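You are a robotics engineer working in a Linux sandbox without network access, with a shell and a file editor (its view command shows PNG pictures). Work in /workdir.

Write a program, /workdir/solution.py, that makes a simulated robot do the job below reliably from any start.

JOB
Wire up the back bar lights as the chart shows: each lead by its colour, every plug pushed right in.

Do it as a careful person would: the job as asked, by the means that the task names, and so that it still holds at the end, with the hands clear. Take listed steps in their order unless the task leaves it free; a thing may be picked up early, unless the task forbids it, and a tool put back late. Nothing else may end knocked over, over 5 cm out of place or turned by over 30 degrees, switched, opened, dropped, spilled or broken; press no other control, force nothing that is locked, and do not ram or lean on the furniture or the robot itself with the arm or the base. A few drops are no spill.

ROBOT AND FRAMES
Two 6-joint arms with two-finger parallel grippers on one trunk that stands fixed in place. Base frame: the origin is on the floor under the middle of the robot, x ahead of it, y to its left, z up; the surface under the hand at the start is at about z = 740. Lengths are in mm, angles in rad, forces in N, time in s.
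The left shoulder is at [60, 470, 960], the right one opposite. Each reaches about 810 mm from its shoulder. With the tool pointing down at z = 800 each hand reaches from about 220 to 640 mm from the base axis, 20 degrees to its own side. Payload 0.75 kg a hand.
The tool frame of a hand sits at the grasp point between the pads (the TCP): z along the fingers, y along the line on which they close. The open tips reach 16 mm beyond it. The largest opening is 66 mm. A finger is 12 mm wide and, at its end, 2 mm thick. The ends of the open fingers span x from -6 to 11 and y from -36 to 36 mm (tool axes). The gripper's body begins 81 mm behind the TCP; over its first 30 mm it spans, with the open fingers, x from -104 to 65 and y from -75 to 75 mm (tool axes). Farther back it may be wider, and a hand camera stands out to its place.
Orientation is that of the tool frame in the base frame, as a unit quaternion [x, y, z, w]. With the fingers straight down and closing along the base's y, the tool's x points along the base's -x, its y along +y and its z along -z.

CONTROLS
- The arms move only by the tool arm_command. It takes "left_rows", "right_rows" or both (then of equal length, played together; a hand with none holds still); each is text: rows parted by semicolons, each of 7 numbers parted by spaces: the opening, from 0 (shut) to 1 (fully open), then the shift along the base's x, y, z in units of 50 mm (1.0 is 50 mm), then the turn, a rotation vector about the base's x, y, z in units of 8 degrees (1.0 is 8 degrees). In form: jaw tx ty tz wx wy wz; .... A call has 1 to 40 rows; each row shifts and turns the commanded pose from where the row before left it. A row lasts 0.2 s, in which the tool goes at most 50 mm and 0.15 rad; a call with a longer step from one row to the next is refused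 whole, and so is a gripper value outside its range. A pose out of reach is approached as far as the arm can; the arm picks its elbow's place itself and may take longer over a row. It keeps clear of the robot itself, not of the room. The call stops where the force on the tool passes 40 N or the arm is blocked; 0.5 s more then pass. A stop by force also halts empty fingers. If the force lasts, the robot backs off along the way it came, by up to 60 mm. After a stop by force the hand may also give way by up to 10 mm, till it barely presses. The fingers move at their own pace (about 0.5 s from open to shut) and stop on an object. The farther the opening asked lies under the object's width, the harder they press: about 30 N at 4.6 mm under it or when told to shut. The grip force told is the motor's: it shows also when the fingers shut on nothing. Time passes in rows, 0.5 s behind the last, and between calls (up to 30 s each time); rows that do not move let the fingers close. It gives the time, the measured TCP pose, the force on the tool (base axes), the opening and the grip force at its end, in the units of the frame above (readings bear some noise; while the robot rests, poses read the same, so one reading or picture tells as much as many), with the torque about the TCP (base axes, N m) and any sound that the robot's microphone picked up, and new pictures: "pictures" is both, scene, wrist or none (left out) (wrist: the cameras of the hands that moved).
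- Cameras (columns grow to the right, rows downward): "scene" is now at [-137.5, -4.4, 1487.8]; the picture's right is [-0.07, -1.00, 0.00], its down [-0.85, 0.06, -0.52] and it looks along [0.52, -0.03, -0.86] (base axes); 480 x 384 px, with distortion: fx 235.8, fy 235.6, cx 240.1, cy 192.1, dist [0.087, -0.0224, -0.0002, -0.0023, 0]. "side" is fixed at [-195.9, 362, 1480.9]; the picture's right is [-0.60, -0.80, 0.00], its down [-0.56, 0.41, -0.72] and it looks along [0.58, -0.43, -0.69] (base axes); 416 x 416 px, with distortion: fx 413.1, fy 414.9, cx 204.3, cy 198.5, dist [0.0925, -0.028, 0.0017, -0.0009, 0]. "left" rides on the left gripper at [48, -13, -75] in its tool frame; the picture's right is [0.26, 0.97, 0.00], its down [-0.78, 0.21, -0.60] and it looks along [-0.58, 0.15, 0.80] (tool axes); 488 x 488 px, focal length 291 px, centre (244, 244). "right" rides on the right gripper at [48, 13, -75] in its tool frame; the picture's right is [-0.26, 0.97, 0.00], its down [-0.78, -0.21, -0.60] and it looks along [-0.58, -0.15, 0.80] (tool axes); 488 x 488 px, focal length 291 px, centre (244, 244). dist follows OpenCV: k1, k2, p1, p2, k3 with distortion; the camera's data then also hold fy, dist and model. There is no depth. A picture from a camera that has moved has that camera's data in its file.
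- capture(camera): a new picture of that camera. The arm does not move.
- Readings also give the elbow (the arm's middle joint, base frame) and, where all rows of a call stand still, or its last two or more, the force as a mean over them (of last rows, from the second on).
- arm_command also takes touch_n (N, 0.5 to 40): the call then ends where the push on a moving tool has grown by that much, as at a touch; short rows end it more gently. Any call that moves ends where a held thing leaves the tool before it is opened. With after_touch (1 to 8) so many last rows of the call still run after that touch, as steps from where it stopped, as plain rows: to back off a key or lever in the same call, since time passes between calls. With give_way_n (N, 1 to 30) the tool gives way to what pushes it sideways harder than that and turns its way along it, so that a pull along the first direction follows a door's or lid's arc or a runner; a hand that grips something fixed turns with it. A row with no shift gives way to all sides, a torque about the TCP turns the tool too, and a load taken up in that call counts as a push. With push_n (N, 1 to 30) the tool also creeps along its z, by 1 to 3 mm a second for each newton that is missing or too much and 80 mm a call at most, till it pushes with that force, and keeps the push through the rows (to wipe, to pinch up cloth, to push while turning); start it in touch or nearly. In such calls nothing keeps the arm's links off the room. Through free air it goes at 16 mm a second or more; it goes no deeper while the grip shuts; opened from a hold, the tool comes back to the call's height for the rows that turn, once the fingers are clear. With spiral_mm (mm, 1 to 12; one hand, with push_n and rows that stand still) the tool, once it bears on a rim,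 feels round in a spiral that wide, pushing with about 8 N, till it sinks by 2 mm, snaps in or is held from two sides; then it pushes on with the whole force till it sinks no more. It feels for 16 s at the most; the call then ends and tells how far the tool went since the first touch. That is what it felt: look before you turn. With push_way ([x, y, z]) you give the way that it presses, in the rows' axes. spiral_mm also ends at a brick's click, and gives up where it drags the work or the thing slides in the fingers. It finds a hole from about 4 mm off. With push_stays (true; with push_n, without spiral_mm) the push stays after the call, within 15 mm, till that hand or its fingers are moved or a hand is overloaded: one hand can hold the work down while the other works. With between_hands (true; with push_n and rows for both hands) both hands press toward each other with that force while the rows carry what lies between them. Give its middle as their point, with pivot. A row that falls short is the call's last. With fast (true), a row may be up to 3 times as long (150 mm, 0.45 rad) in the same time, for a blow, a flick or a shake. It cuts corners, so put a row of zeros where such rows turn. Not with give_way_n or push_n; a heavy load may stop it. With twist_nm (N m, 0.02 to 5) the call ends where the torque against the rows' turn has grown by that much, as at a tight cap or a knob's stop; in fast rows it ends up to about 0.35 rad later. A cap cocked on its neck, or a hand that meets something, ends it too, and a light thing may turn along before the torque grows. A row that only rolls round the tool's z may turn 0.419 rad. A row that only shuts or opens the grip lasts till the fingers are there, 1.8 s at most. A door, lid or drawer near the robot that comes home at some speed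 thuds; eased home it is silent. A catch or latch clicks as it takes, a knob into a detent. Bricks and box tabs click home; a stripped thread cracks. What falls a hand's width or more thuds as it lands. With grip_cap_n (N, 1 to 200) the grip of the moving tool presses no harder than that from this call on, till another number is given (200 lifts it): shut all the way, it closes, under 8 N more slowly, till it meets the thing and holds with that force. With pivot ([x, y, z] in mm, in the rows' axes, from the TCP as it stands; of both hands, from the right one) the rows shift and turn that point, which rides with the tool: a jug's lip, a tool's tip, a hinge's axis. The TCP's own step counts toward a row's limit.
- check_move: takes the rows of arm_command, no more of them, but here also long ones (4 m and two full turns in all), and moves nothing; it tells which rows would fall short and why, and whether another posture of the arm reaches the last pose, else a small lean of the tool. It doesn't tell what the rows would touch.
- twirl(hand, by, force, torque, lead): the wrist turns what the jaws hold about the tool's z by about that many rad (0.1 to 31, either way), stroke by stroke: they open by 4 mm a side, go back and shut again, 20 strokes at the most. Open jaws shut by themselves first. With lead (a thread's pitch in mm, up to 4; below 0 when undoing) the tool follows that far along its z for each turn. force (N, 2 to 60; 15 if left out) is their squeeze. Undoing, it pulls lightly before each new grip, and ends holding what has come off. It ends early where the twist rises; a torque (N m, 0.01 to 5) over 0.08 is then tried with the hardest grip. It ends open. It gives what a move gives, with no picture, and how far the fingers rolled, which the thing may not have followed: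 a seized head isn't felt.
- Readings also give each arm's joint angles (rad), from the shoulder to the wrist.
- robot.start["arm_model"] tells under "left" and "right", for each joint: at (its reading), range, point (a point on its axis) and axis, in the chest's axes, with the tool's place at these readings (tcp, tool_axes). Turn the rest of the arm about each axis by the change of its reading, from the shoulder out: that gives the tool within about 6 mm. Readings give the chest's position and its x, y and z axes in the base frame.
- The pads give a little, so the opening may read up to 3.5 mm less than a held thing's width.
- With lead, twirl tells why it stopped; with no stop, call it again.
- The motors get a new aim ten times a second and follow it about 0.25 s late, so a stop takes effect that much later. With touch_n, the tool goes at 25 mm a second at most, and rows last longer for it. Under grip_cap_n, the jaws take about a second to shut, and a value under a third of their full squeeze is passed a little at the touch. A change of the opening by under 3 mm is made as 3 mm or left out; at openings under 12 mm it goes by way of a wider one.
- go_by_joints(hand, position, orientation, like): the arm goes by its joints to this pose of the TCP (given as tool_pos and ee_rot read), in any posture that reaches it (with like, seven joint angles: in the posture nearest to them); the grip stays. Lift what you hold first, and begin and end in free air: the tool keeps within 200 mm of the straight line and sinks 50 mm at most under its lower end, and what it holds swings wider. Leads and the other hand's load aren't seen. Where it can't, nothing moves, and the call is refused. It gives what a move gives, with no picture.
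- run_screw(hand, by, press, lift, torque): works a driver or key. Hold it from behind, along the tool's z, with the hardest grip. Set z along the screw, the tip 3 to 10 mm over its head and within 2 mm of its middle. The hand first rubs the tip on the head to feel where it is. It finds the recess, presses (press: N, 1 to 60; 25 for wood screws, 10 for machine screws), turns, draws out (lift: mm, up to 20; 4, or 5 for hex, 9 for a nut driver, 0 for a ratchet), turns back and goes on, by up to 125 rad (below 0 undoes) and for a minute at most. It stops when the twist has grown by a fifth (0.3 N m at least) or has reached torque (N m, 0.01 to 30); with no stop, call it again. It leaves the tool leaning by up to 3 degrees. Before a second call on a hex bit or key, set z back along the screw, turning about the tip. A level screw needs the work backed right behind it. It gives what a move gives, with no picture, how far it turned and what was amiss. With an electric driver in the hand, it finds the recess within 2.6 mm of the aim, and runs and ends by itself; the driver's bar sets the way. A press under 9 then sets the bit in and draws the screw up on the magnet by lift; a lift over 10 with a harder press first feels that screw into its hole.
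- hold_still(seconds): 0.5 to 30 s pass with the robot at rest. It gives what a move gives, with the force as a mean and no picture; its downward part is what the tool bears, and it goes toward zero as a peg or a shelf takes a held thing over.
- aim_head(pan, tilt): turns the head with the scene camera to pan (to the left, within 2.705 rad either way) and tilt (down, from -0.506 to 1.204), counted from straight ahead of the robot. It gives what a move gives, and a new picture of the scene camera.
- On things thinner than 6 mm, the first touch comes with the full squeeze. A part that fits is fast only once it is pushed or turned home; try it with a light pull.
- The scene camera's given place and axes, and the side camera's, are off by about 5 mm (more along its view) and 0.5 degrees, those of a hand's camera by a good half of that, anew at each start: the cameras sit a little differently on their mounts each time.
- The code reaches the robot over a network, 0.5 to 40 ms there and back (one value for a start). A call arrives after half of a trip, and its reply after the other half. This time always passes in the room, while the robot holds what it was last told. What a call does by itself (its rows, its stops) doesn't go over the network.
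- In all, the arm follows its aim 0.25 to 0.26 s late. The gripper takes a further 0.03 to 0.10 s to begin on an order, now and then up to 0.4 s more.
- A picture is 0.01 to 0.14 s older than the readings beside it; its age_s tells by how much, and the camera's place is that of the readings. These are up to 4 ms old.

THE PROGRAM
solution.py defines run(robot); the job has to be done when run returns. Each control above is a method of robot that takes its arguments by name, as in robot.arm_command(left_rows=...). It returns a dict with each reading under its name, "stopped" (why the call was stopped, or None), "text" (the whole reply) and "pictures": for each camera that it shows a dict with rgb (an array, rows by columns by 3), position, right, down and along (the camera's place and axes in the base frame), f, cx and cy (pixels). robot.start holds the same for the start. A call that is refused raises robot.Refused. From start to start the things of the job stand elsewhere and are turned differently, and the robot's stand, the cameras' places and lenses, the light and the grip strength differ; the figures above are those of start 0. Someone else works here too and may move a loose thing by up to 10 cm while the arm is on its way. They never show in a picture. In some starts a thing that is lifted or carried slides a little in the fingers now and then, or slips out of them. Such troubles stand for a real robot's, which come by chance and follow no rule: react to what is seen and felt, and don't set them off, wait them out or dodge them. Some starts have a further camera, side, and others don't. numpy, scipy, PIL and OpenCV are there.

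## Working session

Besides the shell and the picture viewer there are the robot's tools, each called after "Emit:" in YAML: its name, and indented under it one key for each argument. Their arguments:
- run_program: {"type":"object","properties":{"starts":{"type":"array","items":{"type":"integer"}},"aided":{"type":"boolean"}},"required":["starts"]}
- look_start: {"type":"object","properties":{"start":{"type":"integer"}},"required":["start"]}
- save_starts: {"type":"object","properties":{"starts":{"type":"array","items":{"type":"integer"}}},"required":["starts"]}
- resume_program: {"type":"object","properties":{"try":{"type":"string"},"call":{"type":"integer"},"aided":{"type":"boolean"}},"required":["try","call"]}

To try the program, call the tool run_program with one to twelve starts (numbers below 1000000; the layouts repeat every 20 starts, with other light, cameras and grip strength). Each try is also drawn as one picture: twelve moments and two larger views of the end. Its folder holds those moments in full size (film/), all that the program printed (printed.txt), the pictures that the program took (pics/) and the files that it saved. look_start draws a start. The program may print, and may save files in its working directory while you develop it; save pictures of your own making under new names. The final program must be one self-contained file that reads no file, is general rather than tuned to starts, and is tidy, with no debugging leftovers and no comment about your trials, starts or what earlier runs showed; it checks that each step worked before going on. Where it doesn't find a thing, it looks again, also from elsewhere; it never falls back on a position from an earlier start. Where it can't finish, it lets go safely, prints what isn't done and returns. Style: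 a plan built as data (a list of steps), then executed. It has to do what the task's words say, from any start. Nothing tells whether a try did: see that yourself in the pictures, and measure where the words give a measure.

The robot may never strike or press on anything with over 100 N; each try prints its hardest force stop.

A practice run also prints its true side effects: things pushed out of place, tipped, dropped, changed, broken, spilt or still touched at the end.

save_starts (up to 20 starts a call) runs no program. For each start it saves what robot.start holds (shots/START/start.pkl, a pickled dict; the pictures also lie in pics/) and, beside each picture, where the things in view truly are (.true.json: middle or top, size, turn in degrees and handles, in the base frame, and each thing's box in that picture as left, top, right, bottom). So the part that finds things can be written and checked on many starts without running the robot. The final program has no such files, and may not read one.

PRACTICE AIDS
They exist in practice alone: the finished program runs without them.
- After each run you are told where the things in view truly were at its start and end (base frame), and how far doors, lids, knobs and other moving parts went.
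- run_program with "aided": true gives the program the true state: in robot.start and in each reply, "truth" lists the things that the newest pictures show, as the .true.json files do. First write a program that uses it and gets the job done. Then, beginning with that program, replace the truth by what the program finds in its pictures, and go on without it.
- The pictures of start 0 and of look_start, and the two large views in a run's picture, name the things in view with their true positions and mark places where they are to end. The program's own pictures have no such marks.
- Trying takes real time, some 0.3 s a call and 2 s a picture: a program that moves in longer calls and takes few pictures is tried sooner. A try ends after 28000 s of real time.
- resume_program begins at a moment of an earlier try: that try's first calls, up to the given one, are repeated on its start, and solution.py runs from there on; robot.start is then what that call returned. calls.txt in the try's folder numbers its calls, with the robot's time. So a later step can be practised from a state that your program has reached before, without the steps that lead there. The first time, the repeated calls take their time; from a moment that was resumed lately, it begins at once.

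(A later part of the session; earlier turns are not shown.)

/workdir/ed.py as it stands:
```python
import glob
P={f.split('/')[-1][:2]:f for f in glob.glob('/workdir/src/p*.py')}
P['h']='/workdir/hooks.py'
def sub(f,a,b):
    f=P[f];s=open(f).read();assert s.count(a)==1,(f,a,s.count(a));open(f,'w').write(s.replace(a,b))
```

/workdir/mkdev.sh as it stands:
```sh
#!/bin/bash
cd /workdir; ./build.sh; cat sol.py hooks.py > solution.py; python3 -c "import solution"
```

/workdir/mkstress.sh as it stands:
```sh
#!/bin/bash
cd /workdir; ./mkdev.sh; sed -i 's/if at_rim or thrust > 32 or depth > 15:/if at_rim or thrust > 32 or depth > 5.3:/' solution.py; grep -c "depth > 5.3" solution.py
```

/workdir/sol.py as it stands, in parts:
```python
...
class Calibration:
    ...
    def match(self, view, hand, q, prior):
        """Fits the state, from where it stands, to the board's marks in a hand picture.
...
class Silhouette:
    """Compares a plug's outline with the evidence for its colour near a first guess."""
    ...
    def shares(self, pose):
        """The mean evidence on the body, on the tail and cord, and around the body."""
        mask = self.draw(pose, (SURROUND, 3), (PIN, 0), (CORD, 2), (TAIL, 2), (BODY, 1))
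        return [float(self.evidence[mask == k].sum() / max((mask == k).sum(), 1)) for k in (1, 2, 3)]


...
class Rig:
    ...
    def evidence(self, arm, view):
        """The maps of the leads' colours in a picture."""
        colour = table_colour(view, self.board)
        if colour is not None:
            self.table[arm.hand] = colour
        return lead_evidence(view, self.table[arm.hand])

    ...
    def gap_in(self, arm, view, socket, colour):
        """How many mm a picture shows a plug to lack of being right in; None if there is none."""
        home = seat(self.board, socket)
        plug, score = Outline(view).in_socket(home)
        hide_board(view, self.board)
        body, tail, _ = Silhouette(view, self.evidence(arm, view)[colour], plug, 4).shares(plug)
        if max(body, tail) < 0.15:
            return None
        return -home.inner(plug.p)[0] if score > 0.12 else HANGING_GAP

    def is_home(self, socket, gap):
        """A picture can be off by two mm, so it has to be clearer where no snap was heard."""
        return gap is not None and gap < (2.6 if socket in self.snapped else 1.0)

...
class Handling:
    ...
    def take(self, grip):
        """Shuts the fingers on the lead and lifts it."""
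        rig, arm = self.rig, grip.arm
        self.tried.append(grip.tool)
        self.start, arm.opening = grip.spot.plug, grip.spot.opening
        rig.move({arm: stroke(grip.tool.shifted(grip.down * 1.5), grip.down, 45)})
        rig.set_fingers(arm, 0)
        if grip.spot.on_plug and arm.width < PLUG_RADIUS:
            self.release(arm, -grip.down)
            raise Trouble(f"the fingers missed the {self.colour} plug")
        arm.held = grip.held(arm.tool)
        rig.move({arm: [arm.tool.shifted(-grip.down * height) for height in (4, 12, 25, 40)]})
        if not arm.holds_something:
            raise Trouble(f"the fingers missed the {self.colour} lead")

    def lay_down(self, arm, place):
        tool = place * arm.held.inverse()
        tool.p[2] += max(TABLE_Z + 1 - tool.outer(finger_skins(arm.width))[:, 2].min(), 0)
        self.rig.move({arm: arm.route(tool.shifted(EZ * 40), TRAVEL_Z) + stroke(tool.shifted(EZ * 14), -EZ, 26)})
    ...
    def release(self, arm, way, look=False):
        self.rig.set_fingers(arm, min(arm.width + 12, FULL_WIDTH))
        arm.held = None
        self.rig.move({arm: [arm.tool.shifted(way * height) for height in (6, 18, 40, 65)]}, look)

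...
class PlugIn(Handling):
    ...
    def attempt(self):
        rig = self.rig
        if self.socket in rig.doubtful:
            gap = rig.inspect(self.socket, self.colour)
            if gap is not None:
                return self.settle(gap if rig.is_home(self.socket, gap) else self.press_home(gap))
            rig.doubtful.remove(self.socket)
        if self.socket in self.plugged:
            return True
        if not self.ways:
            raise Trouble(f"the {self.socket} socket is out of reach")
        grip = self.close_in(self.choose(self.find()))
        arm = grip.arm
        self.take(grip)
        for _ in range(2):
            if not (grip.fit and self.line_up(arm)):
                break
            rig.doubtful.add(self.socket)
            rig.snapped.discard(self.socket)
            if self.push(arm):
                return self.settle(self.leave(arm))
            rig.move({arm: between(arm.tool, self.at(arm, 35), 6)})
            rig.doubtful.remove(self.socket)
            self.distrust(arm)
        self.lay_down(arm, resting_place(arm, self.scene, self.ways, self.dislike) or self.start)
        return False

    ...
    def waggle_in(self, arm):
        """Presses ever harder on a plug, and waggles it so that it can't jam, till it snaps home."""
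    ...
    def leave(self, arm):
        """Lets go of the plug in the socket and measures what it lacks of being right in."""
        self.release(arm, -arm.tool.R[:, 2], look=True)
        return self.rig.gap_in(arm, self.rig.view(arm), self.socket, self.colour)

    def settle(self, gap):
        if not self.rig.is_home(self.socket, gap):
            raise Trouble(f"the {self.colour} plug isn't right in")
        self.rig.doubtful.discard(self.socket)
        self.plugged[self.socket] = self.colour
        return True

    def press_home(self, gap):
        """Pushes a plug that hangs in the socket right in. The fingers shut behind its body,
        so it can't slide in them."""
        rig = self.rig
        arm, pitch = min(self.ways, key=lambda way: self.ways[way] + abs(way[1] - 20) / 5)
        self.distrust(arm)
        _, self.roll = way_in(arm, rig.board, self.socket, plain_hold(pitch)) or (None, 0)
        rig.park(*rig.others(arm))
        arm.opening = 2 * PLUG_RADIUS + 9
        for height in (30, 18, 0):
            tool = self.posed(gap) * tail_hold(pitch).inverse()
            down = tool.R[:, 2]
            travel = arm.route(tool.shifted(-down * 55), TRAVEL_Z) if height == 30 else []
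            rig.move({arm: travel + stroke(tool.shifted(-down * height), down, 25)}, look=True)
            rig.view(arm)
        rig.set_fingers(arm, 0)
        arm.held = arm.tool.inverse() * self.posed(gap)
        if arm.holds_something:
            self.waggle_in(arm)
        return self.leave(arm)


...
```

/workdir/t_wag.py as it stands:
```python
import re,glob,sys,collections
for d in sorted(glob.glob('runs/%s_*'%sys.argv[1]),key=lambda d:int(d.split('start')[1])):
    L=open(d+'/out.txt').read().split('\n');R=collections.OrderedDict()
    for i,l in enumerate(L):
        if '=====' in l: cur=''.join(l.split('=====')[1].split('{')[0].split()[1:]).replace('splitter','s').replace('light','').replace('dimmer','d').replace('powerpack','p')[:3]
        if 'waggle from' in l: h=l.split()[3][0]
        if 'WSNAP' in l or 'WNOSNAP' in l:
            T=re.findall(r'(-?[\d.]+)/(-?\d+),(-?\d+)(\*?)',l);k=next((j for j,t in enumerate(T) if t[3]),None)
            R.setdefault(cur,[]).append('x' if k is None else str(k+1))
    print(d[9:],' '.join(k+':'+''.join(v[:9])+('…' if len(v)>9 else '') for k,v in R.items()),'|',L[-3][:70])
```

View /workdir/v/m.png

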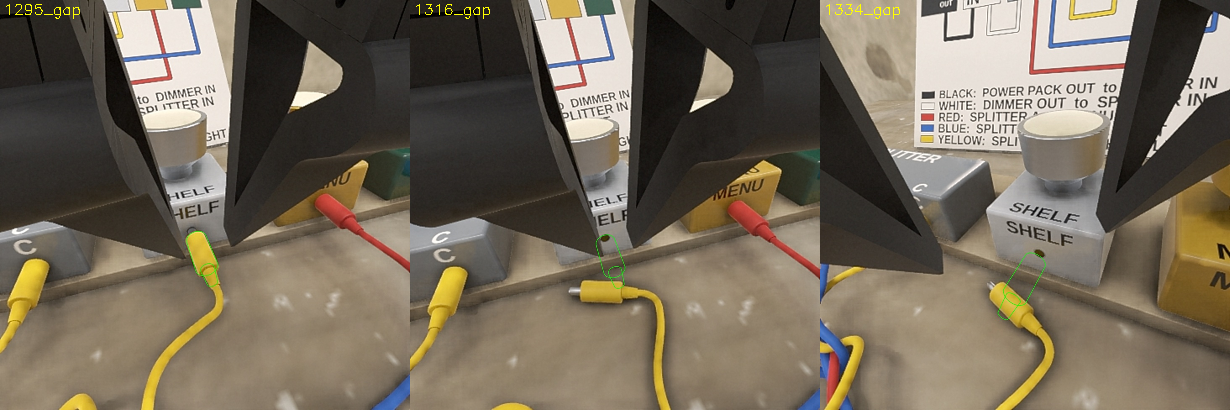

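```bash
cd /workdir && cat > t_gap.py <<'EOF'
import re,glob,sys,collections,numpy as np
S=collections.defaultdict(list)
for f in glob.glob('runs/%s_*/out.txt'%sys.argv[1]):
    for l in open(f):
        m=re.match(r'\s*(\d+) gap (.*?) (None|-?[\d.]+) \[(.*?)\] (-?[\d.]+) \[(.*?)\] (\d+)',l)
        if m: S[m[2]].append([np.nan if m[3]=='None' else float(m[3]),float(m[5]),*map(float,m[6].split())])
for k,v in S.items():
    v=np.array(v);print('%-15s n%3d gap'%(k,len(v)),np.nanpercentile(v[:,0],[0,50,100]).round(1),'score',np.percentile(v[:,1],[0,5,50]).round(2),'body',np.percentile(v[:,2],[0,5,50]).round(),'tail',np.percentile(v[:,3],[0,5,50]).round())
EOF
python3 t_gap.py 012; grep -n "class Outline" -A62 src/p4_plugs.py; grep -n "def shares" -A22 src/p4_plugs.py
```

```text
shelf light     n 24 gap [-0.8 -0.2  0.4] score [0.23 0.23 0.27] body [44. 46. 48.] tail [85. 86. 89.]
menu light      n 24 gap [-0.7 -0.3  0.2] score [0.28 0.28 0.32] body [45. 46. 48.] tail [85. 86. 88.]
till light      n 26 gap [-1.1 -0.3  4.5] score [0.23 0.24 0.3 ] body [37. 40. 44.] tail [68. 72. 76.]
splitter C      n 24 gap [-0.5  0.   1.4] score [0.2  0.22 0.26] body [30. 33. 47.] tail [80. 83. 92.]
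splitter B      n 24 gap [-1.  -0.2  0.4] score [0.2  0.22 0.3 ] body [26. 40. 45.] tail [70. 72. 83.]
splitter A      n 24 gap [-0.7 -0.3  0.6] score [0.18 0.18 0.3 ] body [31. 39. 46.] tail [53. 59. 86.]
splitter IN     n 24 gap [-0.1  0.6  1.6] score [0.26 0.31 0.48] body [41. 43. 46.] tail [74. 79. 89.]
dimmer OUT      n 24 gap [0.  0.5 1. ] score [0.35 0.36 0.47] body [45. 47. 50.] tail [83. 86. 91.]
dimmer IN       n 24 gap [-1.4 -0.6 -0.1] score [0.27 0.28 0.38] body [35. 36. 39.] tail [53. 59. 70.]
power pack OUT  n 24 gap [-1.5 -0.6 -0.1] score [0.23 0.26 0.34] body [33. 33. 39.] tail [56. 58. 69.]
110:class Outline:
111-    """Compares the edges of a nearby plug with those in a picture, whatever its colour."""
112-
113-    WAYS = 16
114-
115-    def __init__(self, view):
116-        def flanks(image, x, y):
117-            return sum(cv2.warpAffine(image, np.float32([[1, 0, k * x], [0, 1, k * y]]), image.shape[::-1])
118-                       for k in (1, -1))
119-        colours = cv2.GaussianBlur(opponent(view.rgb) * np.float32([1, 0.6, 0.6]), (0, 0), 0.8)
120-        dx, dy = (cv2.Sobel(colours, cv2.CV_32F, *order) / 8 for order in ((1, 0), (0, 1)))
121-        maps = []
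122-        for angle in np.arange(self.WAYS) * np.pi / self.WAYS:
123-            x, y, _ = heading(angle)
124-            slope = np.linalg.norm(x * dx + y * dy, axis=-1).astype(np.float32)
125-            slope = (slope + flanks(slope, -1.5 * y, 1.5 * x)) / 3
126-            beside = flanks(slope, 2.5 * x, 2.5 * y) / 2
127-            maps.append(np.maximum(slope - beside, 0) / (slope + beside + 0.025))
128-        self.view, self.maps = view, np.vstack(maps)
129-
130-    def edges(self, pose):
131-        """Both ends of short pieces of the plug's visible edges. Each edge runs between two
132-        places given as x, radius and the angle from the camera's side."""
133-        _, y, z = pose.inner(self.view.pose.p)
134-        grazing = np.arccos(6.35 / max(np.hypot(y, z), 7))
135-        edges = [((13, 6.35, -1.2), (13, 6.35, 1.2), 16), ((-12.6, 6.35, -1.2), (-12.6, 6.35, 1.2), 8),
136-                 ((-23.2, 2.76, -1.3), (-23.2, 2.76, 1.3), 10)]
137-        for side in (1, -1):
138-            edges += [((12, 6.35, side * grazing), (-12.6, 6.35, side * grazing), 14),
139-                      ((-12.6, 6.35, side * 1.6), (-12.6, 6.35, side * 2.6), 7),
140-                      ((-15.6, 3.6, side * 1.6), (-23.2, 2.76, side * 1.6), 8)]
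141-        lines = [np.linspace(*edge) for edge in edges]
142-        x, radius, angle = np.vstack([np.dstack([line[:-1], line[1:]]) for line in lines]).transpose(1, 2, 0)
143-        angle = angle + np.arctan2(z, y)
144-        return pose.outer(np.dstack([x, radius * np.cos(angle), radius * np.sin(angle)]))
145-
146-    def scores(self, pose, shifts):
147-        """How well the edges match with the plug shifted by each of these."""
148-        first, last = self.edges(pose)
149-        across, down = (self.view.project(last) - self.view.project(first)).T
150-        ways = np.round(np.arctan2(across, -down) / np.pi * self.WAYS) % self.WAYS
151-        rows = len(self.view.rgb)
152-        uv = np.clip(self.view.project((first + last) / 2 + shifts[:, None]), 0, rows - 1)
153-        uv[..., 1] += ways * rows
154-        return cv2.remap(self.maps, uv.astype(np.float32), None, cv2.INTER_LINEAR).mean(1)
155-
156-    def fit(self, guess, shifts, pitches, oddness):
157-        """The best of the guess's shifts and pitches, refined, and its score.
158-        oddness(shifts, pitch) counts against unlikely ones."""
159-        for _ in range(2):
160-            scores = np.array([self.scores(guess * Pose(np.zeros(3), turn(EY * pitch)), shifts @ guess.R.T)
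161-                               - 0.01 * oddness(shifts, pitch) for pitch in pitches])
162-            row, column = np.unravel_index(np.argmax(scores), scores.shape)
163-            shift, pitch = shifts[column], pitches[row]
164-            shifts = shift + box(np.linspace(-1, 1, 11), np.linspace(-0.4, 0.4, 5), np.linspace(-1, 1, 11))
165-            pitches = pitch + np.linspace(-0.06, 0.06, 9)
166-        return guess * Pose(shift, turn(EY * pitch)), scores.max()
167-
168-    def in_hand(self, guess):
169-        """A plug between the fingers: it may have slid, or have lain with its pin down."""
170-        def oddness(shifts, pitch):
171-            x, y, z = shifts.T
172-            return ((x / 4) ** 2 + (y / 0.3) ** 2 + ((z - 11 * abs(pitch)) / (1 + 8 * abs(pitch))) ** 2
104:    def shares(self, pose):
105-        """The mean evidence on the body, on the tail and cord, and around the body."""
106-        mask = self.draw(pose, (SURROUND, 3), (PIN, 0), (CORD, 2), (TAIL, 2), (BODY, 1))
107-        return [float(self.evidence[mask == k].sum() / max((mask == k).sum(), 1)) for k in (1, 2, 3)]
108-
109-
110-class Outline:
111-    """Compares the edges of a nearby plug with those in a picture, whatever its colour."""
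112-
113-    WAYS = 16
114-
115-    def __init__(self, view):
116-        def flanks(image, x, y):
117-            return sum(cv2.warpAffine(image, np.float32([[1, 0, k * x], [0, 1, k * y]]), image.shape[::-1])
118-                       for k in (1, -1))
119-        colours = cv2.GaussianBlur(opponent(view.rgb) * np.float32([1, 0.6, 0.6]), (0, 0), 0.8)
120-        dx, dy = (cv2.Sobel(colours, cv2.CV_32F, *order) / 8 for order in ((1, 0), (0, 1)))
121-        maps = []
122-        for angle in np.arange(self.WAYS) * np.pi / self.WAYS:
123-            x, y, _ = heading(angle)
124-            slope = np.linalg.norm(x * dx + y * dy, axis=-1).astype(np.float32)
125-            slope = (slope + flanks(slope, -1.5 * y, 1.5 * x)) / 3
126-            beside = flanks(slope, 2.5 * x, 2.5 * y) / 2
```

```bash
cd /workdir && cat > t_gap2.py <<'EOF'
import re,glob,sys,collections,numpy as np
n=0
C=collections.Counter()
for f in sorted(glob.glob('runs/%s_*/out.txt'%sys.argv[1])):
    for l in open(f):
        m=re.match(r'\s*(\d+) gap (.*?) (None|-?[\d.]+) \[(.*?)\] (-?[\d.]+) \[(.*?)\] (\d+)',l)
        if m:
            n+=1;b,t,_=map(float,m[6].split())
            if min(b,t)<15<=max(b,t): C[(f[9:16],m[2])]+=1; last=(f,l)
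            if min(b,t)<15<=max(b,t) and C[(f[9:16],m[2])]<3: print(f[9:16],l.strip())
print(n,C)
EOF
python3 t_gap2.py 014;python3 t_gap2.py 013
```

```text
start13 309 gap splitter C 4.5 [2.8 0.3 0. ] 0.06 [11 46  4] 3
start13 568 gap shelf light 4.5 [-2.7  0.5  0.4] 0.09 [ 23 -55  -1] 3
start13 578 gap shelf light 4.5 [-2.7  0.5  0.2] 0.08 [ 26 -53  -2] 3
start14 174 gap splitter C 4.5 [-3.8  1.  -0.2] 0.12 [ 52  12 -31] 3
start14 681 gap splitter C 4.5 [-5.4  0.8 -0.2] 0.09 [ 37 -55 -16] 3
start16 336 gap dimmer OUT 8.0 [-8.   1.7 -0.7] 0.14 [ 70 -28 -48] 8
start16 344 gap dimmer OUT 9.5 [-9.5  1.7 -0.7] 0.13 [ 70 -23 -52] 8
start17 136 gap till light 4.5 [-5.5  1.7  0.7] 0.10 [ 61   9 -51] 3
start24 451 gap splitter B 4.2 [-4.2 -1.3 -0.3] 0.18 [ 57   6 -43] 7
start24 452 gap splitter B 5.2 [-5.2 -1.5  0.9] 0.15 [ 58  14 -47] 7
start24 670 gap dimmer IN 8.0 [-8.   1.5 -0.5] 0.17 [ 59   0 -59] 7
start24 770 gap power pack OUT 3.0 [-3.   1.  -0.3] 0.14 [ 40   8 -35] 6
start24 781 gap power pack OUT 4.0 [-4.   0.2 -0.2] 0.19 [ 14  85 -43] 2
start24 1097 gap dimmer IN 3.5 [-3.5  0.   0. ] 0.19 [ 14  88 -37] 5
start24 1308 gap shelf light 4.7 [-4.7  1.2 -0.3] 0.12 [-46  43 -25] 3
start24 1309 gap shelf light 4.5 [-4.5  0.2  0. ] 0.10 [-57  40 -33] 3
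start32 755 gap power pack OUT 1.3 [-1.3 -0.5  0.3] 0.19 [ 31   1 -36] 4
start32 804 gap splitter B 4.5 [-3.2 -0.5 -0.3] 0.05 [ 21 -73   0] 9
start32 838 gap splitter B None [0.3 0.2 0. ] 0.06 [ 15 -72   5] 8
1146 Counter({('start24', 'shelf light'): 19, ('start13', 'shelf light'): 11, ('start24', 'power pack OUT'): 9, ('start16', 'dimmer OUT'): 7, ('start32', 'splitter B'): 5, ('start24', 'dimmer IN'): 4, ('start14', 'splitter C'): 2, ('start24', 'splitter B'): 2, ('start13', 'splitter C'): 1, ('start17', 'till light'): 1, ('start32', 'power pack OUT'): 1})
start14 203 gap splitter C 3.9 [-3.9  1.  -0.3] 0.13 [ 46   9 -26] 4
start14 951 gap splitter C 6.1 [-6.1 -0.8 -0.4] 0.10 [ 56  -9 -36] 6
start14 1041 gap splitter B 4.7 [-4.7 -0.8 -0.5] 0.11 [ 54 -16 -36] 7
start14 1515 gap splitter B 6.7 [-6.7 -1.4 -0.5] 0.11 [ 62  13 -50] 7
start15 1002 gap splitter C 6.0 [-6.  1.  0.] 0.10 [ 52 -18 -30] 5
start15 1003 gap splitter C 5.0 [-5.   1.  -0.8] 0.09 [ 54 -28 -31] 5
start16 849 gap shelf light 5.3 [-5.3  1.5  0. ] 0.09 [ 60  14 -39] 2
start16 860 gap shelf light 5.2 [-5.2  1.3  0. ] 0.09 [ 56   9 -35] 2
start24 947 gap splitter B 5.6 [-5.6 -1.3 -0.4] 0.16 [ 48  14 -37] 3
start24 1076 gap splitter B 6.2 [-6.2  1.4 -1. ] 0.12 [ 61  -5 -47] 6
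start24 1246 gap splitter C 3.8 [-3.8 -0.7  0. ] 0.06 [ 21 -62   1] 3
start32 386 gap splitter A 2.6 [-2.6 -0.3 -0.2] 0.15 [ 35  10 -21] 4
1307 Counter({('start14', 'splitter B'): 7, ('start14', 'splitter C'): 5, ('start15', 'splitter C'): 5, ('start24', 'splitter B'): 4, ('start16', 'shelf light'): 2, ('start24', 'splitter C'): 1, ('start32', 'splitter A'): 1})
```

```bash
cd /workdir && cat > /tmp/e.py <<'EOF'
from ed import *
sub('p6','''        body, tail, _ = Silhouette(view, self.evidence(arm, view)[colour], plug, 4).shares(plug)
        if max(body, tail) < 0.15:
''','''        body, _, _ = Silhouette(view, self.evidence(arm, view)[colour], plug, 4).shares(plug)
        if body < 0.1:
''')
sub('p8','''            if gap is not None:
                return self.settle(gap if rig.is_home(self.socket, gap) else self.press_home(gap))
''','''            if gap is not None and not rig.is_home(self.socket, gap):
                gap = self.press_home(gap)
            if gap is not None:
                return self.settle(gap)
''')
sub('p8','''        so it can't slide in them."""''','''        so it can't slide in them. Gives the gap that is left, or None if there is no plug."""''')
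sub('p8','''        if arm.holds_something:
            self.waggle_in(arm)
        return self.leave(arm)
''','''        if not arm.holds_something:
            self.release(arm, -down)
            return None
        self.waggle_in(arm)
        return self.leave(arm)
''')
EOF
python3 /tmp/e.py; ./mkstress.sh
```

```text
1
```

Emit:
run_program:
  starts: [13,14,24,32,18,16]

```text
start 13: the program ran to its end; ended at 839 s after 402 calls; force stops 0; side effects: none; picture: runs/019_start13/film.png
truly, at the start (base frame, mm): black lead middle [400.0, 202.0, 743.0]; black plug middle [387.0, 339.0, 746.0], turned 5.0 degrees; black plug middle [413.0, 67.0, 746.0], turned 6.0 degrees; white lead middle [340.0, -223.0, 743.0]; white plug middle [339.0, -86.0, 746.0], turned 0.0 degrees; white plug middle [343.0, -359.0, 746.0], turned 1.0 degrees; red lead middle [298.0, 75.0, 743.0]; red plug middle [296.0, 312.0, 746.0], turned -3.0 degrees; red plug middle [301.0, -162.0, 746.0], turned 3.0 degrees; blue lead middle [250.0, 81.0, 743.0]; blue plug middle [228.0, 337.0, 746.0], turned 2.0 degrees; blue plug middle [270.0, -175.0, 746.0], turned 13.0 degrees; yellow lead middle [224.0, 28.0, 743.0]; yellow plug middle [189.0, 219.0, 746.0], turned -158.0 degrees; yellow plug middle [225.0, -168.0, 746.0], turned 178.0 degrees
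truly, at the end (base frame, mm): black lead middle [358.0, 264.0, 763.0]; black plug middle [432.0, 310.0, 771.0], turned -65.0 degrees; black plug middle [431.0, 221.0, 770.0], turned -79.0 degrees; white lead middle [357.0, 125.0, 763.0]; white plug middle [432.0, 169.0, 770.0], turned 87.0 degrees; white plug middle [431.0, 84.0, 770.0], turned 88.0 degrees; red lead middle [330.0, -102.0, 753.0]; red plug middle [431.0, 38.0, 770.0], turned 82.0 degrees; red plug middle [432.0, -250.0, 770.0], turned 92.0 degrees; blue lead middle [328.0, -181.0, 753.0]; blue plug middle [431.0, -8.0, 771.0], turned 56.0 degrees; blue plug middle [431.0, -350.0, 770.0], turned 89.0 degrees; yellow lead middle [328.0, -106.0, 757.0]; yellow plug middle [432.0, -54.0, 770.0], turned 89.0 degrees; yellow plug middle [431.0, -150.0, 770.0], turned -91.0 degrees

start 14: the program ran to its end; ended at 889 s after 419 calls; force stops 0; side effects: none; picture: runs/019_start14/film.png
truly, at the start (base frame, mm): black lead middle [331.0, 228.0, 743.0]; black plug middle [308.0, 363.0, 746.0], turned 9.0 degrees; black plug middle [355.0, 94.0, 746.0], turned 11.0 degrees; white lead middle [375.0, -203.0, 743.0]; white plug middle [383.0, -66.0, 746.0], turned -4.0 degrees; white plug middle [368.0, -339.0, 746.0], turned -2.0 degrees; red lead middle [355.0, -77.0, 743.0]; red plug middle [399.0, 156.0, 746.0], turned -14.0 degrees; red plug middle [312.0, -310.0, 746.0], turned -8.0 degrees; blue lead middle [247.0, -60.0, 743.0]; blue plug middle [272.0, 196.0, 746.0], turned -173.0 degrees; blue plug middle [222.0, -315.0, 746.0], turned 8.0 degrees; yellow lead middle [229.0, 65.0, 743.0]; yellow plug middle [235.0, 262.0, 746.0], turned -180.0 degrees; yellow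 plug middle [195.0, -127.0, 746.0], turned 160.0 degrees; wiring chart middle [767.0, 3.0, 873.0], turned -83.0 degrees
truly, at the end (base frame, mm): black lead middle [357.0, 263.0, 766.0]; black plug middle [430.0, 310.0, 771.0], turned -39.0 degrees; black plug middle [431.0, 221.0, 771.0], turned -41.0 degrees; white lead middle [358.0, 125.0, 760.0]; white plug middle [432.0, 169.0, 770.0], turned 93.0 degrees; white plug middle [432.0, 84.0, 769.0], turned -118.0 degrees; red lead middle [328.0, -106.0, 754.0]; red plug middle [432.0, 38.0, 771.0], turned 82.0 degrees; red plug middle [430.0, -249.0, 770.0], turned 78.0 degrees; blue lead middle [327.0, -180.0, 756.0]; blue plug middle [432.0, -8.0, 770.0], turned 96.0 degrees; blue plug middle [430.0, -350.0, 770.0], turned 86.0 degrees; yellow lead middle [327.0, -106.0, 756.0]; yellow plug middle [431.0, -54.0, 770.0], turned 89.0 degrees; yellow plug middle [430.0, -150.0, 770.0], turned -90.0 degrees

start 24: the program ran to its end; ended at 970 s after 465 calls; force stops 0; side effects: none; picture: runs/019_start24/film.png
truly, at the start (base frame, mm): black lead middle [364.0, 193.0, 744.0]; black plug middle [392.0, 327.0, 746.0], turned -10.0 degrees; black plug middle [340.0, 58.0, 746.0], turned -11.0 degrees; white lead middle [334.0, -180.0, 745.0]; white plug middle [397.0, -58.0, 747.0], turned -28.0 degrees; white plug middle [285.0, -307.0, 746.0], turned -20.0 degrees; red lead middle [358.0, 98.0, 743.0]; red plug middle [327.0, 333.0, 746.0], turned 7.0 degrees; red plug middle [389.0, -137.0, 746.0], turned 8.0 degrees; blue lead middle [312.0, 132.0, 743.0]; blue plug middle [291.0, 388.0, 746.0], turned -163.0 degrees; blue plug middle [333.0, -124.0, 746.0], turned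 16.0 degrees; yellow lead middle [222.0, 151.0, 743.0]; yellow plug middle [237.0, 347.0, 746.0], turned -178.0 degrees; yellow plug middle [208.0, -45.0, 746.0], turned 27.0 degrees; wiring chart middle [727.0, -2.0, 873.0], turned -83.0 degrees
truly, at the end (base frame, mm): black lead middle [359.0, 313.0, 763.0]; black plug middle [432.0, 360.0, 770.0], turned -89.0 degrees; black plug middle [432.0, 271.0, 770.0], turned 91.0 degrees; white lead middle [358.0, 175.0, 763.0]; white plug middle [432.0, 219.0, 770.0], turned -91.0 degrees; white plug middle [432.0, 134.0, 770.0], turned 91.0 degrees; red lead middle [334.0, -61.0, 753.0]; red plug middle [431.0, 88.0, 771.0], turned -37.0 degrees; red plug middle [431.0, -200.0, 770.0], turned 94.0 degrees; blue lead middle [330.0, -123.0, 753.0]; blue plug middle [431.0, 43.0, 770.0], turned 88.0 degrees; blue plug middle [431.0, -300.0, 770.0], turned 90.0 degrees; yellow lead middle [328.0, -58.0, 757.0]; yellow plug middle [431.0, -4.0, 770.0], turned 86.0 degrees; yellow plug middle [430.0, -100.0, 770.0], turned 91.0 degrees

start 32: the program ran to its end; ended at 1001 s after 470 calls; force stops 0; side effects: none; picture: runs/019_start32/film.png
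truly, at the start (base frame, mm): black lead middle [352.0, 146.0, 743.0]; black plug middle [316.0, 278.0, 746.0], turned 15.0 degrees; black plug middle [389.0, 15.0, 746.0], turned 16.0 degrees; white lead middle [446.0, -212.0, 743.0]; white plug middle [454.0, -75.0, 746.0], turned -4.0 degrees; red lead middle [367.0, -138.0, 745.0]; red plug middle [407.0, 92.0, 747.0], turned -23.0 degrees; red plug middle [362.0, -374.0, 746.0], turned -1.0 degrees; blue lead middle [424.0, -2.0, 743.0]; blue plug middle [462.0, 252.0, 746.0], turned 178.0 degrees; blue plug middle [385.0, -256.0, 746.0], turned 3.0 degrees; yellow lead middle [298.0, -114.0, 743.0]; yellow plug middle [291.0, 83.0, 746.0], turned -172.0 degrees; yellow plug middle [306.0, -311.0, 746.0], turned 33.0 degrees
truly, at the end (base frame, mm): black lead middle [408.0, 215.0, 762.0]; black plug middle [481.0, 260.0, 770.0], turned -80.0 degrees; black plug middle [481.0, 171.0, 770.0], turned 92.0 degrees; white lead middle [408.0, 74.0, 760.0]; white plug middle [482.0, 119.0, 769.0], turned 99.0 degrees; red lead middle [379.0, -157.0, 754.0]; red plug middle [481.0, -12.0, 770.0], turned -178.0 degrees; red plug middle [480.0, -300.0, 770.0], turned 93.0 degrees; blue lead middle [378.0, -229.0, 751.0]; blue plug middle [480.0, -59.0, 769.0], turned 132.0 degrees; blue plug middle [480.0, -400.0, 770.0], turned 86.0 degrees; yellow lead middle [378.0, -154.0, 755.0]; yellow plug middle [481.0, -104.0, 770.0], turned 79.0 degrees; yellow plug middle [481.0, -200.0, 770.0], turned -120.0 degrees

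start 18: the program ran to its end; ended at 972 s after 439 calls; force stops 0; side effects: none; picture: runs/019_start18/film.png
truly, at the start (base frame, mm): black lead middle [391.0, 85.0, 743.0]; black plug middle [378.0, 221.0, 746.0], turned -174.0 degrees; black plug middle [402.0, -52.0, 746.0], turned -176.0 degrees; white lead middle [367.0, -109.0, 746.0]; white plug middle [391.0, 25.0, 750.0], turned -13.0 degrees; white plug middle [362.0, -245.0, 746.0], turned 0.0 degrees; red lead middle [357.0, 80.0, 743.0]; red plug middle [331.0, 315.0, 746.0], turned 6.0 degrees; red plug middle [385.0, -154.0, 746.0], turned 2.0 degrees; blue lead middle [317.0, 84.0, 743.0]; blue plug middle [295.0, 340.0, 746.0], turned -164.0 degrees; blue plug middle [338.0, -171.0, 746.0], turned 16.0 degrees; yellow lead middle [246.0, -9.0, 743.0]; yellow plug middle [243.0, 187.0, 746.0], turned -173.0 degrees; yellow plug middle [248.0, -206.0, 746.0], turned 32.0 degrees; wiring chart middle [713.0, -6.0, 873.0], turned -100.0 degrees
truly, at the end (base frame, mm): black lead middle [358.0, 263.0, 762.0]; black plug middle [432.0, 310.0, 770.0], turned 87.0 degrees; black plug middle [432.0, 221.0, 770.0], turned -87.0 degrees; white lead middle [358.0, 124.0, 763.0]; white plug middle [432.0, 169.0, 770.0], turned 89.0 degrees; white plug middle [432.0, 84.0, 770.0], turned -110.0 degrees; red lead middle [340.0, -126.0, 764.0]; red plug middle [431.0, 37.0, 771.0], turned 94.0 degrees; red plug middle [430.0, -250.0, 770.0], turned -90.0 degrees; blue lead middle [328.0, -179.0, 752.0]; blue plug middle [432.0, -9.0, 770.0], turned 92.0 degrees; blue plug middle [431.0, -350.0, 770.0], turned -92.0 degrees; yellow lead middle [328.0, -100.0, 755.0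]; yellow plug middle [432.0, -54.0, 770.0], turned 90.0 degrees; yellow plug middle [430.0, -150.0, 770.0], turned -94.0 degrees

start 16: the program ran to its end; ended at 869 s after 410 calls; force stops 0; side effects: none; picture: runs/019_start16/film.png
truly, at the start (base frame, mm): black lead middle [450.0, 332.0, 743.0]; black plug middle [443.0, 469.0, 746.0], turned 2.0 degrees; black plug middle [457.0, 196.0, 746.0], turned 4.0 degrees; white lead middle [459.0, -89.0, 743.0]; white plug middle [478.0, 46.0, 746.0], turned -8.0 degrees; white plug middle [441.0, -225.0, 746.0], turned -7.0 degrees; red lead middle [413.0, 121.0, 743.0]; red plug middle [405.0, 357.0, 746.0], turned -2.0 degrees; red plug middle [420.0, -116.0, 746.0], turned 4.0 degrees; blue lead middle [352.0, 12.0, 743.0]; blue plug middle [380.0, 267.0, 746.0], turned -29.0 degrees; blue plug middle [324.0, -243.0, 746.0], turned 3.0 degrees; yellow lead middle [325.0, 165.0, 744.0]; yellow plug middle [325.0, 361.0, 746.0], turned -178.0 degrees; yellow plug middle [278.0, -23.0, 746.0], turned 156.0 degrees
truly, at the end (base frame, mm): black lead middle [458.0, 364.0, 763.0]; black plug middle [532.0, 410.0, 770.0], turned 74.0 degrees; black plug middle [532.0, 321.0, 770.0], turned 60.0 degrees; white lead middle [458.0, 225.0, 760.0]; white plug middle [531.0, 270.0, 769.0], turned 134.0 degrees; white plug middle [532.0, 184.0, 770.0], turned 151.0 degrees; red lead middle [429.0, -6.0, 753.0]; red plug middle [532.0, 138.0, 770.0], turned 91.0 degrees; red plug middle [531.0, -150.0, 770.0], turned -76.0 degrees; blue lead middle [428.0, -80.0, 755.0]; blue plug middle [531.0, 92.0, 770.0], turned 92.0 degrees; blue plug middle [532.0, -250.0, 770.0], turned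 -157.0 degrees; yellow lead middle [427.0, -4.0, 756.0]; yellow plug middle [531.0, 47.0, 770.0], turned 89.0 degrees; yellow plug middle [530.0, -50.0, 770.0], turned -90.0 degrees
```

```bash
cd /workdir; python3 t_wag.py 019; cp -r src src_019; grep -h "TROUBLE" runs/019_*/out.txt | cut -c5-100 | sort | uniq -c | sort -rn | head -12
```

```text
start13 she:4 men:2 til:2 sC:2 sB:2 sA:2 sIN:2 dOU:2 dIN:2 pOU:2 | Every plug is right in.
start14 she:2 men:3 til:4 sC:3 sB:2 sA:2 dOU:2 dIN:8 pOU:8 | Every plug is right in.
start16 she:3 men:2 til:4 sC:2 sB:1 sA:2 sIN:2 dOU:4 dIN:2 pOU:2 | Every plug is right in.
start18 men:2 til:2 sC:2 sB:2 sA:2 sIN:2 dOU:2 dIN:2 pOU:2 | Every plug is right in.
start24 she:8 men:2 til:3 sC:4 sB:3 sA:x3 sIN:2 dOU:2 dIN:2 pOU:2 | Every plug is right in.
start32 she:5 men:2 til:8 sC:3 sB:9 sA:2 sIN:2 dOU:2 dIN:3 pOU:3 | Every plug is right in.
     12 TROUBLE in attempt : the red plug isn't right in
     12 TROUBLE in attempt : the blue plug isn't right in
     12 TROUBLE in attempt : the black plug isn't right in
     11 TROUBLE in attempt : the yellow plug isn't right in
     11 TROUBLE in attempt : the white plug isn't right in
      1 TROUBLE in take : the fingers missed the yellow plug
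```

```bash
cd /workdir && sed -n 1,102p src/p4_plugs.py; sed -n 172,350p src/p4_plugs.py
```

```text
# ---------------------------------------------------------------- the leads
# A plug's frame: origin in the middle of its body, x toward its pin.

PLUG_RADIUS, PLUG_FRONT, PLUG_TIP, CORD_RADIUS = 6.5, 13.0, 23.0, 2.5

# colour: the length of the cord between its plugs
CORDS = {"black": 228, "white": 228, "red": 428, "blue": 465, "yellow": 348}


def lathe(*rings):
    angles = np.linspace(0, 2 * np.pi, 20, endpoint=False)
    return np.array([(x, radius * np.cos(a), radius * np.sin(a))
                     for x, radius in rings for a in angles])


BODY = lathe((PLUG_FRONT, PLUG_RADIUS), (-11.8, PLUG_RADIUS), (-13, 5.3))
TAIL = lathe((-13, 4.0), (-23, 2.8))
PIN = lathe((PLUG_FRONT, 3.2), (PLUG_TIP, 3.0))
CORD = lathe((-23, 2.2), (-33, 2.2))
SURROUND = lathe((PLUG_FRONT + 4, 10.5), (-15, 10.5))


def plug_pose(middle, yaw):
    return Pose(middle, turn(EZ * yaw))


def seat(board, socket, gap=0.0):
    """The pose of a plug that lacks gap mm of being right in a socket."""
    return board * Pose([-PLUG_FRONT - gap, SOCKETS[socket][1], SOCKET_Z])


def yaw_of(pose):
    return np.arctan2(pose.R[1, 0], pose.R[0, 0])


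def lead_evidence(view, table):
    """For each lead a map that is 1 where its colour shows, -1 on the bare table and 0
    where something else may hide it. table is the table's colour."""
    light, red, yellow = np.moveaxis(opponent(cv2.GaussianBlur(view.rgb, (0, 0), 0.6)) - table, -1, 0)
    bare = view.clear * np.exp(-(red / 0.2) ** 2 - (yellow / 0.16) ** 2) + 1e-3
    def blur(image):
        small = cv2.resize(image, None, fx=1 / 8, fy=1 / 8, interpolation=cv2.INTER_AREA)
        return cv2.resize(cv2.GaussianBlur(small, (0, 0), 3), image.shape[::-1])
    light = light - blur(light * bare) / blur(bare)
    neutral = (0.5 - np.hypot(red + 0.15, yellow + 0.3)) / 0.1
    maps = {
        "red": (red - 0.8) / 0.4,
        "blue": (-yellow - 0.85) / 0.3,
        "yellow": (yellow - 0.65 - np.maximum(red - 0.3, 0)) / 0.3,
        "white": np.minimum((light / 0.5 - yellow / 0.3 - 1) / 0.5, neutral),
        "black": np.minimum((-light / 0.75 - yellow / 0.4 - 1) / 0.4, neutral),
    }
    maps = {colour: np.clip(value, -1, 1).astype(np.float32) for colour, value in maps.items()}
    covers = {colour: cv2.dilate(np.uint8(maps[colour] > 0), np.ones((3, 3))) == 0
              for colour in ("red", "blue", "yellow")}
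    for colour in ("black", "white"):
        maps[colour][~np.all(list(covers.values()), 0)] = -1
    anything = np.max(list(maps.values()), 0)
    return {colour: view.clear * np.where(value < 0, np.maximum(value, np.minimum(anything, 0) - 0.15),
                                          value)
            for colour, value in maps.items()}


class Silhouette:
    """Compares a plug's outline with the evidence for its colour near a first guess."""

    def __init__(self, view, evidence, guess, reach):
        self.view = view
        pixels = view.project(guess.outer(box((-33 - reach, 23 + reach), (-11 - reach, 11 + reach),
                                              (-11, 11))))
        self.corner = np.clip(pixels.min(0), -40, 520)
        size = np.clip(pixels.max(0), -30, 530) - self.corner
        self.zoom = 4.0 * max(view.pose.inner(guess.p)[2], 30) / view.focal[0]
        self.evidence = cv2.warpAffine(
            evidence, np.c_[np.eye(2), -self.corner] * self.zoom,
            tuple(np.maximum(size * self.zoom, 8).astype(int)))

    def draw(self, pose, *parts):
        mask = np.zeros(self.evidence.shape, np.float32)
        for points, value in parts:
            outline = (self.view.project(pose.outer(points)) - self.corner) * self.zoom
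            hull = cv2.convexHull(np.round(np.clip(outline, -2000, 2000) * 16).astype(np.int32))
            cv2.fillConvexPoly(mask, hull, value, cv2.LINE_8, 4)
        return mask

    def covered(self, pose):
        """The evidence that the plug explains, roughly in square mm."""
        mask = self.draw(pose, (TAIL, 1), (BODY, 1))
        return float(np.vdot(mask, self.evidence)) / 16

    def fit(self, guess, freedoms, stiffness):
        """The best pose. Each freedom is a shift and a turn in the guess's frame, of the
        size that costs stiffness square mm of evidence."""
        def pose(x):
            move = x @ freedoms
            return guess * Pose(move[:3], turn(move[3:]))
        x = np.zeros(len(freedoms))
        for step in (0.6, 0.2):
            x = minimize(lambda x: stiffness * x @ x - self.covered(pose(x)), x, method="Nelder-Mead",
                         options={"initial_simplex": x + step * np.eye(len(x) + 1, len(x)),
                                  "xatol": 0.01, "fatol": 0.2}).x
        return pose(x)
            return ((x / 4) ** 2 + (y / 0.3) ** 2 + ((z - 11 * abs(pitch)) / (1 + 8 * abs(pitch))) ** 2
                    + np.log1p((pitch / 0.06) ** 2))
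        return self.fit(guess, box(np.arange(-9, 9.1, 0.5), [0], np.arange(-7, 7.1, 0.5)),
                        np.arange(-0.4, 0.9, 0.04), oddness)

    def in_socket(self, home):
        """A plug that is in a socket, or part way out of it."""
        def oddness(shifts, pitch):
            return ((shifts / [6, 0.8, 0.8]) ** 2).sum(1) + (pitch / 0.03) ** 2
        near = np.arange(-1.5, 1.6, 0.5)
        return self.fit(home, box(np.arange(-10, 2.1, 0.5), near, near), [0.0], oddness)


LYING = np.array([[3, 0, 0, 0, 0, 0], [0, 3, 0, 0, 0, 0], [0, 0, 0, 0, 0, 0.2]])


def fit_lying(view, evidence, guess):
    """A plug on the table near the guess, and how well it matches (1 at best)."""
    silhouette = Silhouette(view, evidence, guess, 8)
    pose = silhouette.fit(guess, LYING, 1.0)
    body, tail, around = silhouette.shares(pose)
    return pose, 0.6 * body + 0.4 * tail - max(around + 0.4, 0)


def plug_patterns():
    """How a plug looks from above, a cell to the mm, at each of its headings."""
    x, y = np.meshgrid(np.arange(32, -33, -1), np.arange(32, -33, -1), indexing="ij")
    yaws = np.radians(np.arange(0, 360, 10))
    along = np.multiply.outer(np.cos(yaws), x) + np.multiply.outer(np.sin(yaws), y)
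    aside = np.abs(np.multiply.outer(np.cos(yaws), y) - np.multiply.outer(np.sin(yaws), x))
    body = (np.abs(along) < 13) & (aside < 6.5)
    tail = (along <= -13) & (along > -31) & (aside < 2.8)
    around = (np.abs(along) < 19) & (aside < 10.5) & ~body & (aside > 3.5)
    ahead = (along > 23) & (along < 31) & (aside < 3)
    return yaws, (body + 1.5 * tail - 0.6 * around - 1.0 * ahead).astype(np.float32)


PLUG_YAWS, PLUG_PATTERNS = plug_patterns()


def find_plugs(view, evidence, centre, reach):
    """The plugs of one colour that lie on the table within reach (x, y) of a place."""
    size = 2 * np.array(reach, int) + 65
    corner = np.array([*(np.array(centre[:2]) + size // 2), TABLE_Z + PLUG_RADIUS])
    top, seen = view.sample(grid(corner, -EY, -EX, size[1], size[0]), evidence)
    top[~seen] = 0
    solid = cv2.GaussianBlur(np.maximum(top, 0), (0, 0), 4.5)
    solid[:36], solid[-36:], solid[:, :36], solid[:, -36:] = 0, 0, 0, 0
    plugs = []
    for _ in range(8):
        row, column = np.unravel_index(np.argmax(solid), solid.shape)
        if solid[row, column] < 0.55:
            break
        around = cv2.getRectSubPix(top, (81, 81), (float(column), float(row)))
        scores = np.array([cv2.matchTemplate(around, pattern, cv2.TM_CCORR) for pattern in PLUG_PATTERNS])
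        turned, down, across = np.unravel_index(np.argmax(scores), scores.shape)
        cv2.circle(solid, (int(column), int(row)), 11, 0, -1)
        guess = plug_pose(corner - [row + down - 8, column + across - 8, 0], PLUG_YAWS[turned])
        if scores.max() > 250 and all(np.linalg.norm(guess.p - plug.p) > 9 for plug, _ in plugs):
            plugs.append(fit_lying(view, evidence, guess))
    return plugs


def on_table(board, points, margin):
    x, y, _ = np.moveaxis(board.inner(points), -1, 0)
    return (x > TABLE_FRONT + margin) & (np.abs(y) < TABLE_SIDE - margin)


def hide_board(view, board):
    for y, width, depth, _, _ in DEVICES.values():
        view.hide(board.outer(box((0, depth), (y - width / 2, y + width / 2), (DECK_Z, LID_Z))))


def table_colour(view, board):
    """The colour of the table in front of the board, if enough of it is in sight."""
    colours, seen = view.sample(board.outer(grid([-15, 420, 0], -4 * EY, -4 * EX, 210, 55)))
    return np.median(opponent(colours[seen]), 0) if seen.sum() > 300 else None


def other_leads(view, evidence, colour):
    """Where a picture shows leads of other colours. Flecks on the table, and the shadow and
    gleam along the lead itself, would pass for white or black ones and are left out."""
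    per_mm = view.focal[0] / (view.pose.p[2] - TABLE_Z + 20)
    beside = cv2.distanceTransform(np.uint8(evidence[colour] <= 0), cv2.DIST_L2, 3) < 1 + 1.8 * per_mm
    others = np.zeros_like(beside)
    for other in set(CORDS) - {colour}:
        shows = evidence[other] > 0.1
        if other in ("black", "white"):
            shows &= ~beside
            _, labels, boxes, _ = cv2.connectedComponentsWithStats(np.uint8(shows | (view.clear == 0)))
            shows &= (np.hypot(*boxes.T[2:4]) > 18 * per_mm)[labels]
        others |= shows
    return cv2.dilate(np.float32(others), np.ones((3, 3)))


class Scene:
    """What the hand cameras show of one lead, and of the others that may be in its way."""

    def __init__(self, colour, board, plugged):
        self.colour, self.board, self.looks, self.plugs = colour, board, [], []
        self.wired = [seat(board, socket).p for socket in plugged]

    def add(self, view, evidence, centre, reach):
        """Takes in a picture. Gives the loose plugs that it shows within reach of a place."""
        own = evidence[self.colour]
        self.looks.append((view, own, other_leads(view, evidence, self.colour)))
        found = [(plug, score if on_table(self.board, plug.p, 5) else score - 0.2)
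                 for plug, score in find_plugs(view, own, centre, reach) if on_table(self.board, plug.p, -4)]
        return sorted(found, key=lambda match: -match[1])

    def note(self, found):
        """Keeps the best match for each place."""
        kept = []
        for plug, score in sorted(self.plugs + found, key=lambda match: -match[1]):
            if score > 0.3 and all(distance(plug.p, other.p) > 22 for other, _ in kept):
                kept.append((plug, score))
        self.plugs = kept

    def forget(self, plug):
        self.plugs = [match for match in self.plugs if distance(match[0].p, plug.p) > 15]

    def own(self, points):
        """The evidence for the lead at a grid of points, mostly from the nearest pictures."""
        total, weights = 0.0, 1e-3
        for view, own, _ in self.looks:
            value, seen = view.sample(points, own)
            weight = seen * (300 / distance(points, view.pose.p)) ** 4
            total, weights = total + weight * value, weights + weight
        return total / weights

    def crowded(self, points):
        """Where another lead may be, at a grid of points: no picture shows them to be empty."""
        least = np.full(points.shape[:2], np.inf)
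        for view, _, others in self.looks:
            value, seen = view.sample(points, others)
            seen &= distance(points, view.pose.p) < 450
            least[seen] = np.minimum(least, value)[seen]
        return (least > 0.5) & (least < np.inf)

    def overhead(self, pose):
        """The share of the space over a place that is taken by the arch of a wired lead's cord."""
        if all(distance(pose.p, plug) > 150 for plug in self.wired):
            return 0.0
        patch = pose.outer(box(np.arange(-16, 13, 2), np.arange(-16, 17, 2), [0])) * [1, 1, 0]
        return self.crowded(np.array([patch + EZ * (TABLE_Z + z) for z in (17, 21, 25, 29)])).any(0).mean()

    def last_seen(self, origin):
        """A stand-in for a plug that doesn't show: the cord's farthest end from a place."""
        cells = self.board.outer(grid([-10, TABLE_SIDE - 10, CORD_RADIUS], -2 * EY, -2 * EX, 640, 122))
        _, labels, boxes, _ = cv2.connectedComponentsWithStats(np.uint8(self.own(cells) > 0.3))
        cord = cells[(labels > 0) & (np.hypot(*boxes.T[2:4]) > 20)[labels]]
        if len(cord) == 0:
            return None
        end = cord[np.argmax(distance(cord, origin))]
        inner = cord[distance(cord, end) < 30].mean(0)
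        return plug_pose((end + inner) / 2 + EZ * (PLUG_RADIUS - CORD_RADIUS), np.arctan2(*(end - inner)[1::-1]))

    def follow_cord(self, plug, length):
        """Poses every 4 mm along the cord behind a plug, heading toward it, with their
        distance from it. Stretches that don't show are left out."""
        place = plug_pose(plug.outer([-22, 0, CORD_RADIUS + 1 - PLUG_RADIUS]), yaw_of(plug))
        points, yaw = [place.p], yaw_of(plug) + np.pi
        bends = np.linspace(-0.28, 0.28, 15)
        while len(points) * 4 < length - 14:
            yaws = yaw + np.outer(bends, [1, 1.6, 2.0, 2.2])
            arcs = points[-1] + 4 * np.cumsum(np.dstack([np.cos(yaws), np.sin(yaws), 0 * yaws]), 1)
            fits = cv2.GaussianBlur(self.own(arcs).mean(1), (1, 5), 1).ravel() - bends ** 2
            if fits.max() < -0.4:
                break
            points.append(arcs[fits.argmax(), 0])
            yaw = yaws[fits.argmax(), 0]
        shows = self.own(np.array([points]))[0] > 0.3
        return [(plug_pose(points[k] - EZ, np.arctan2(*(points[k - 2] - points[k + 2])[1::-1])), 22 + 4 * k)
                for k in range(2, len(points) - 2) if shows[k - 1:k + 2].all()]
```

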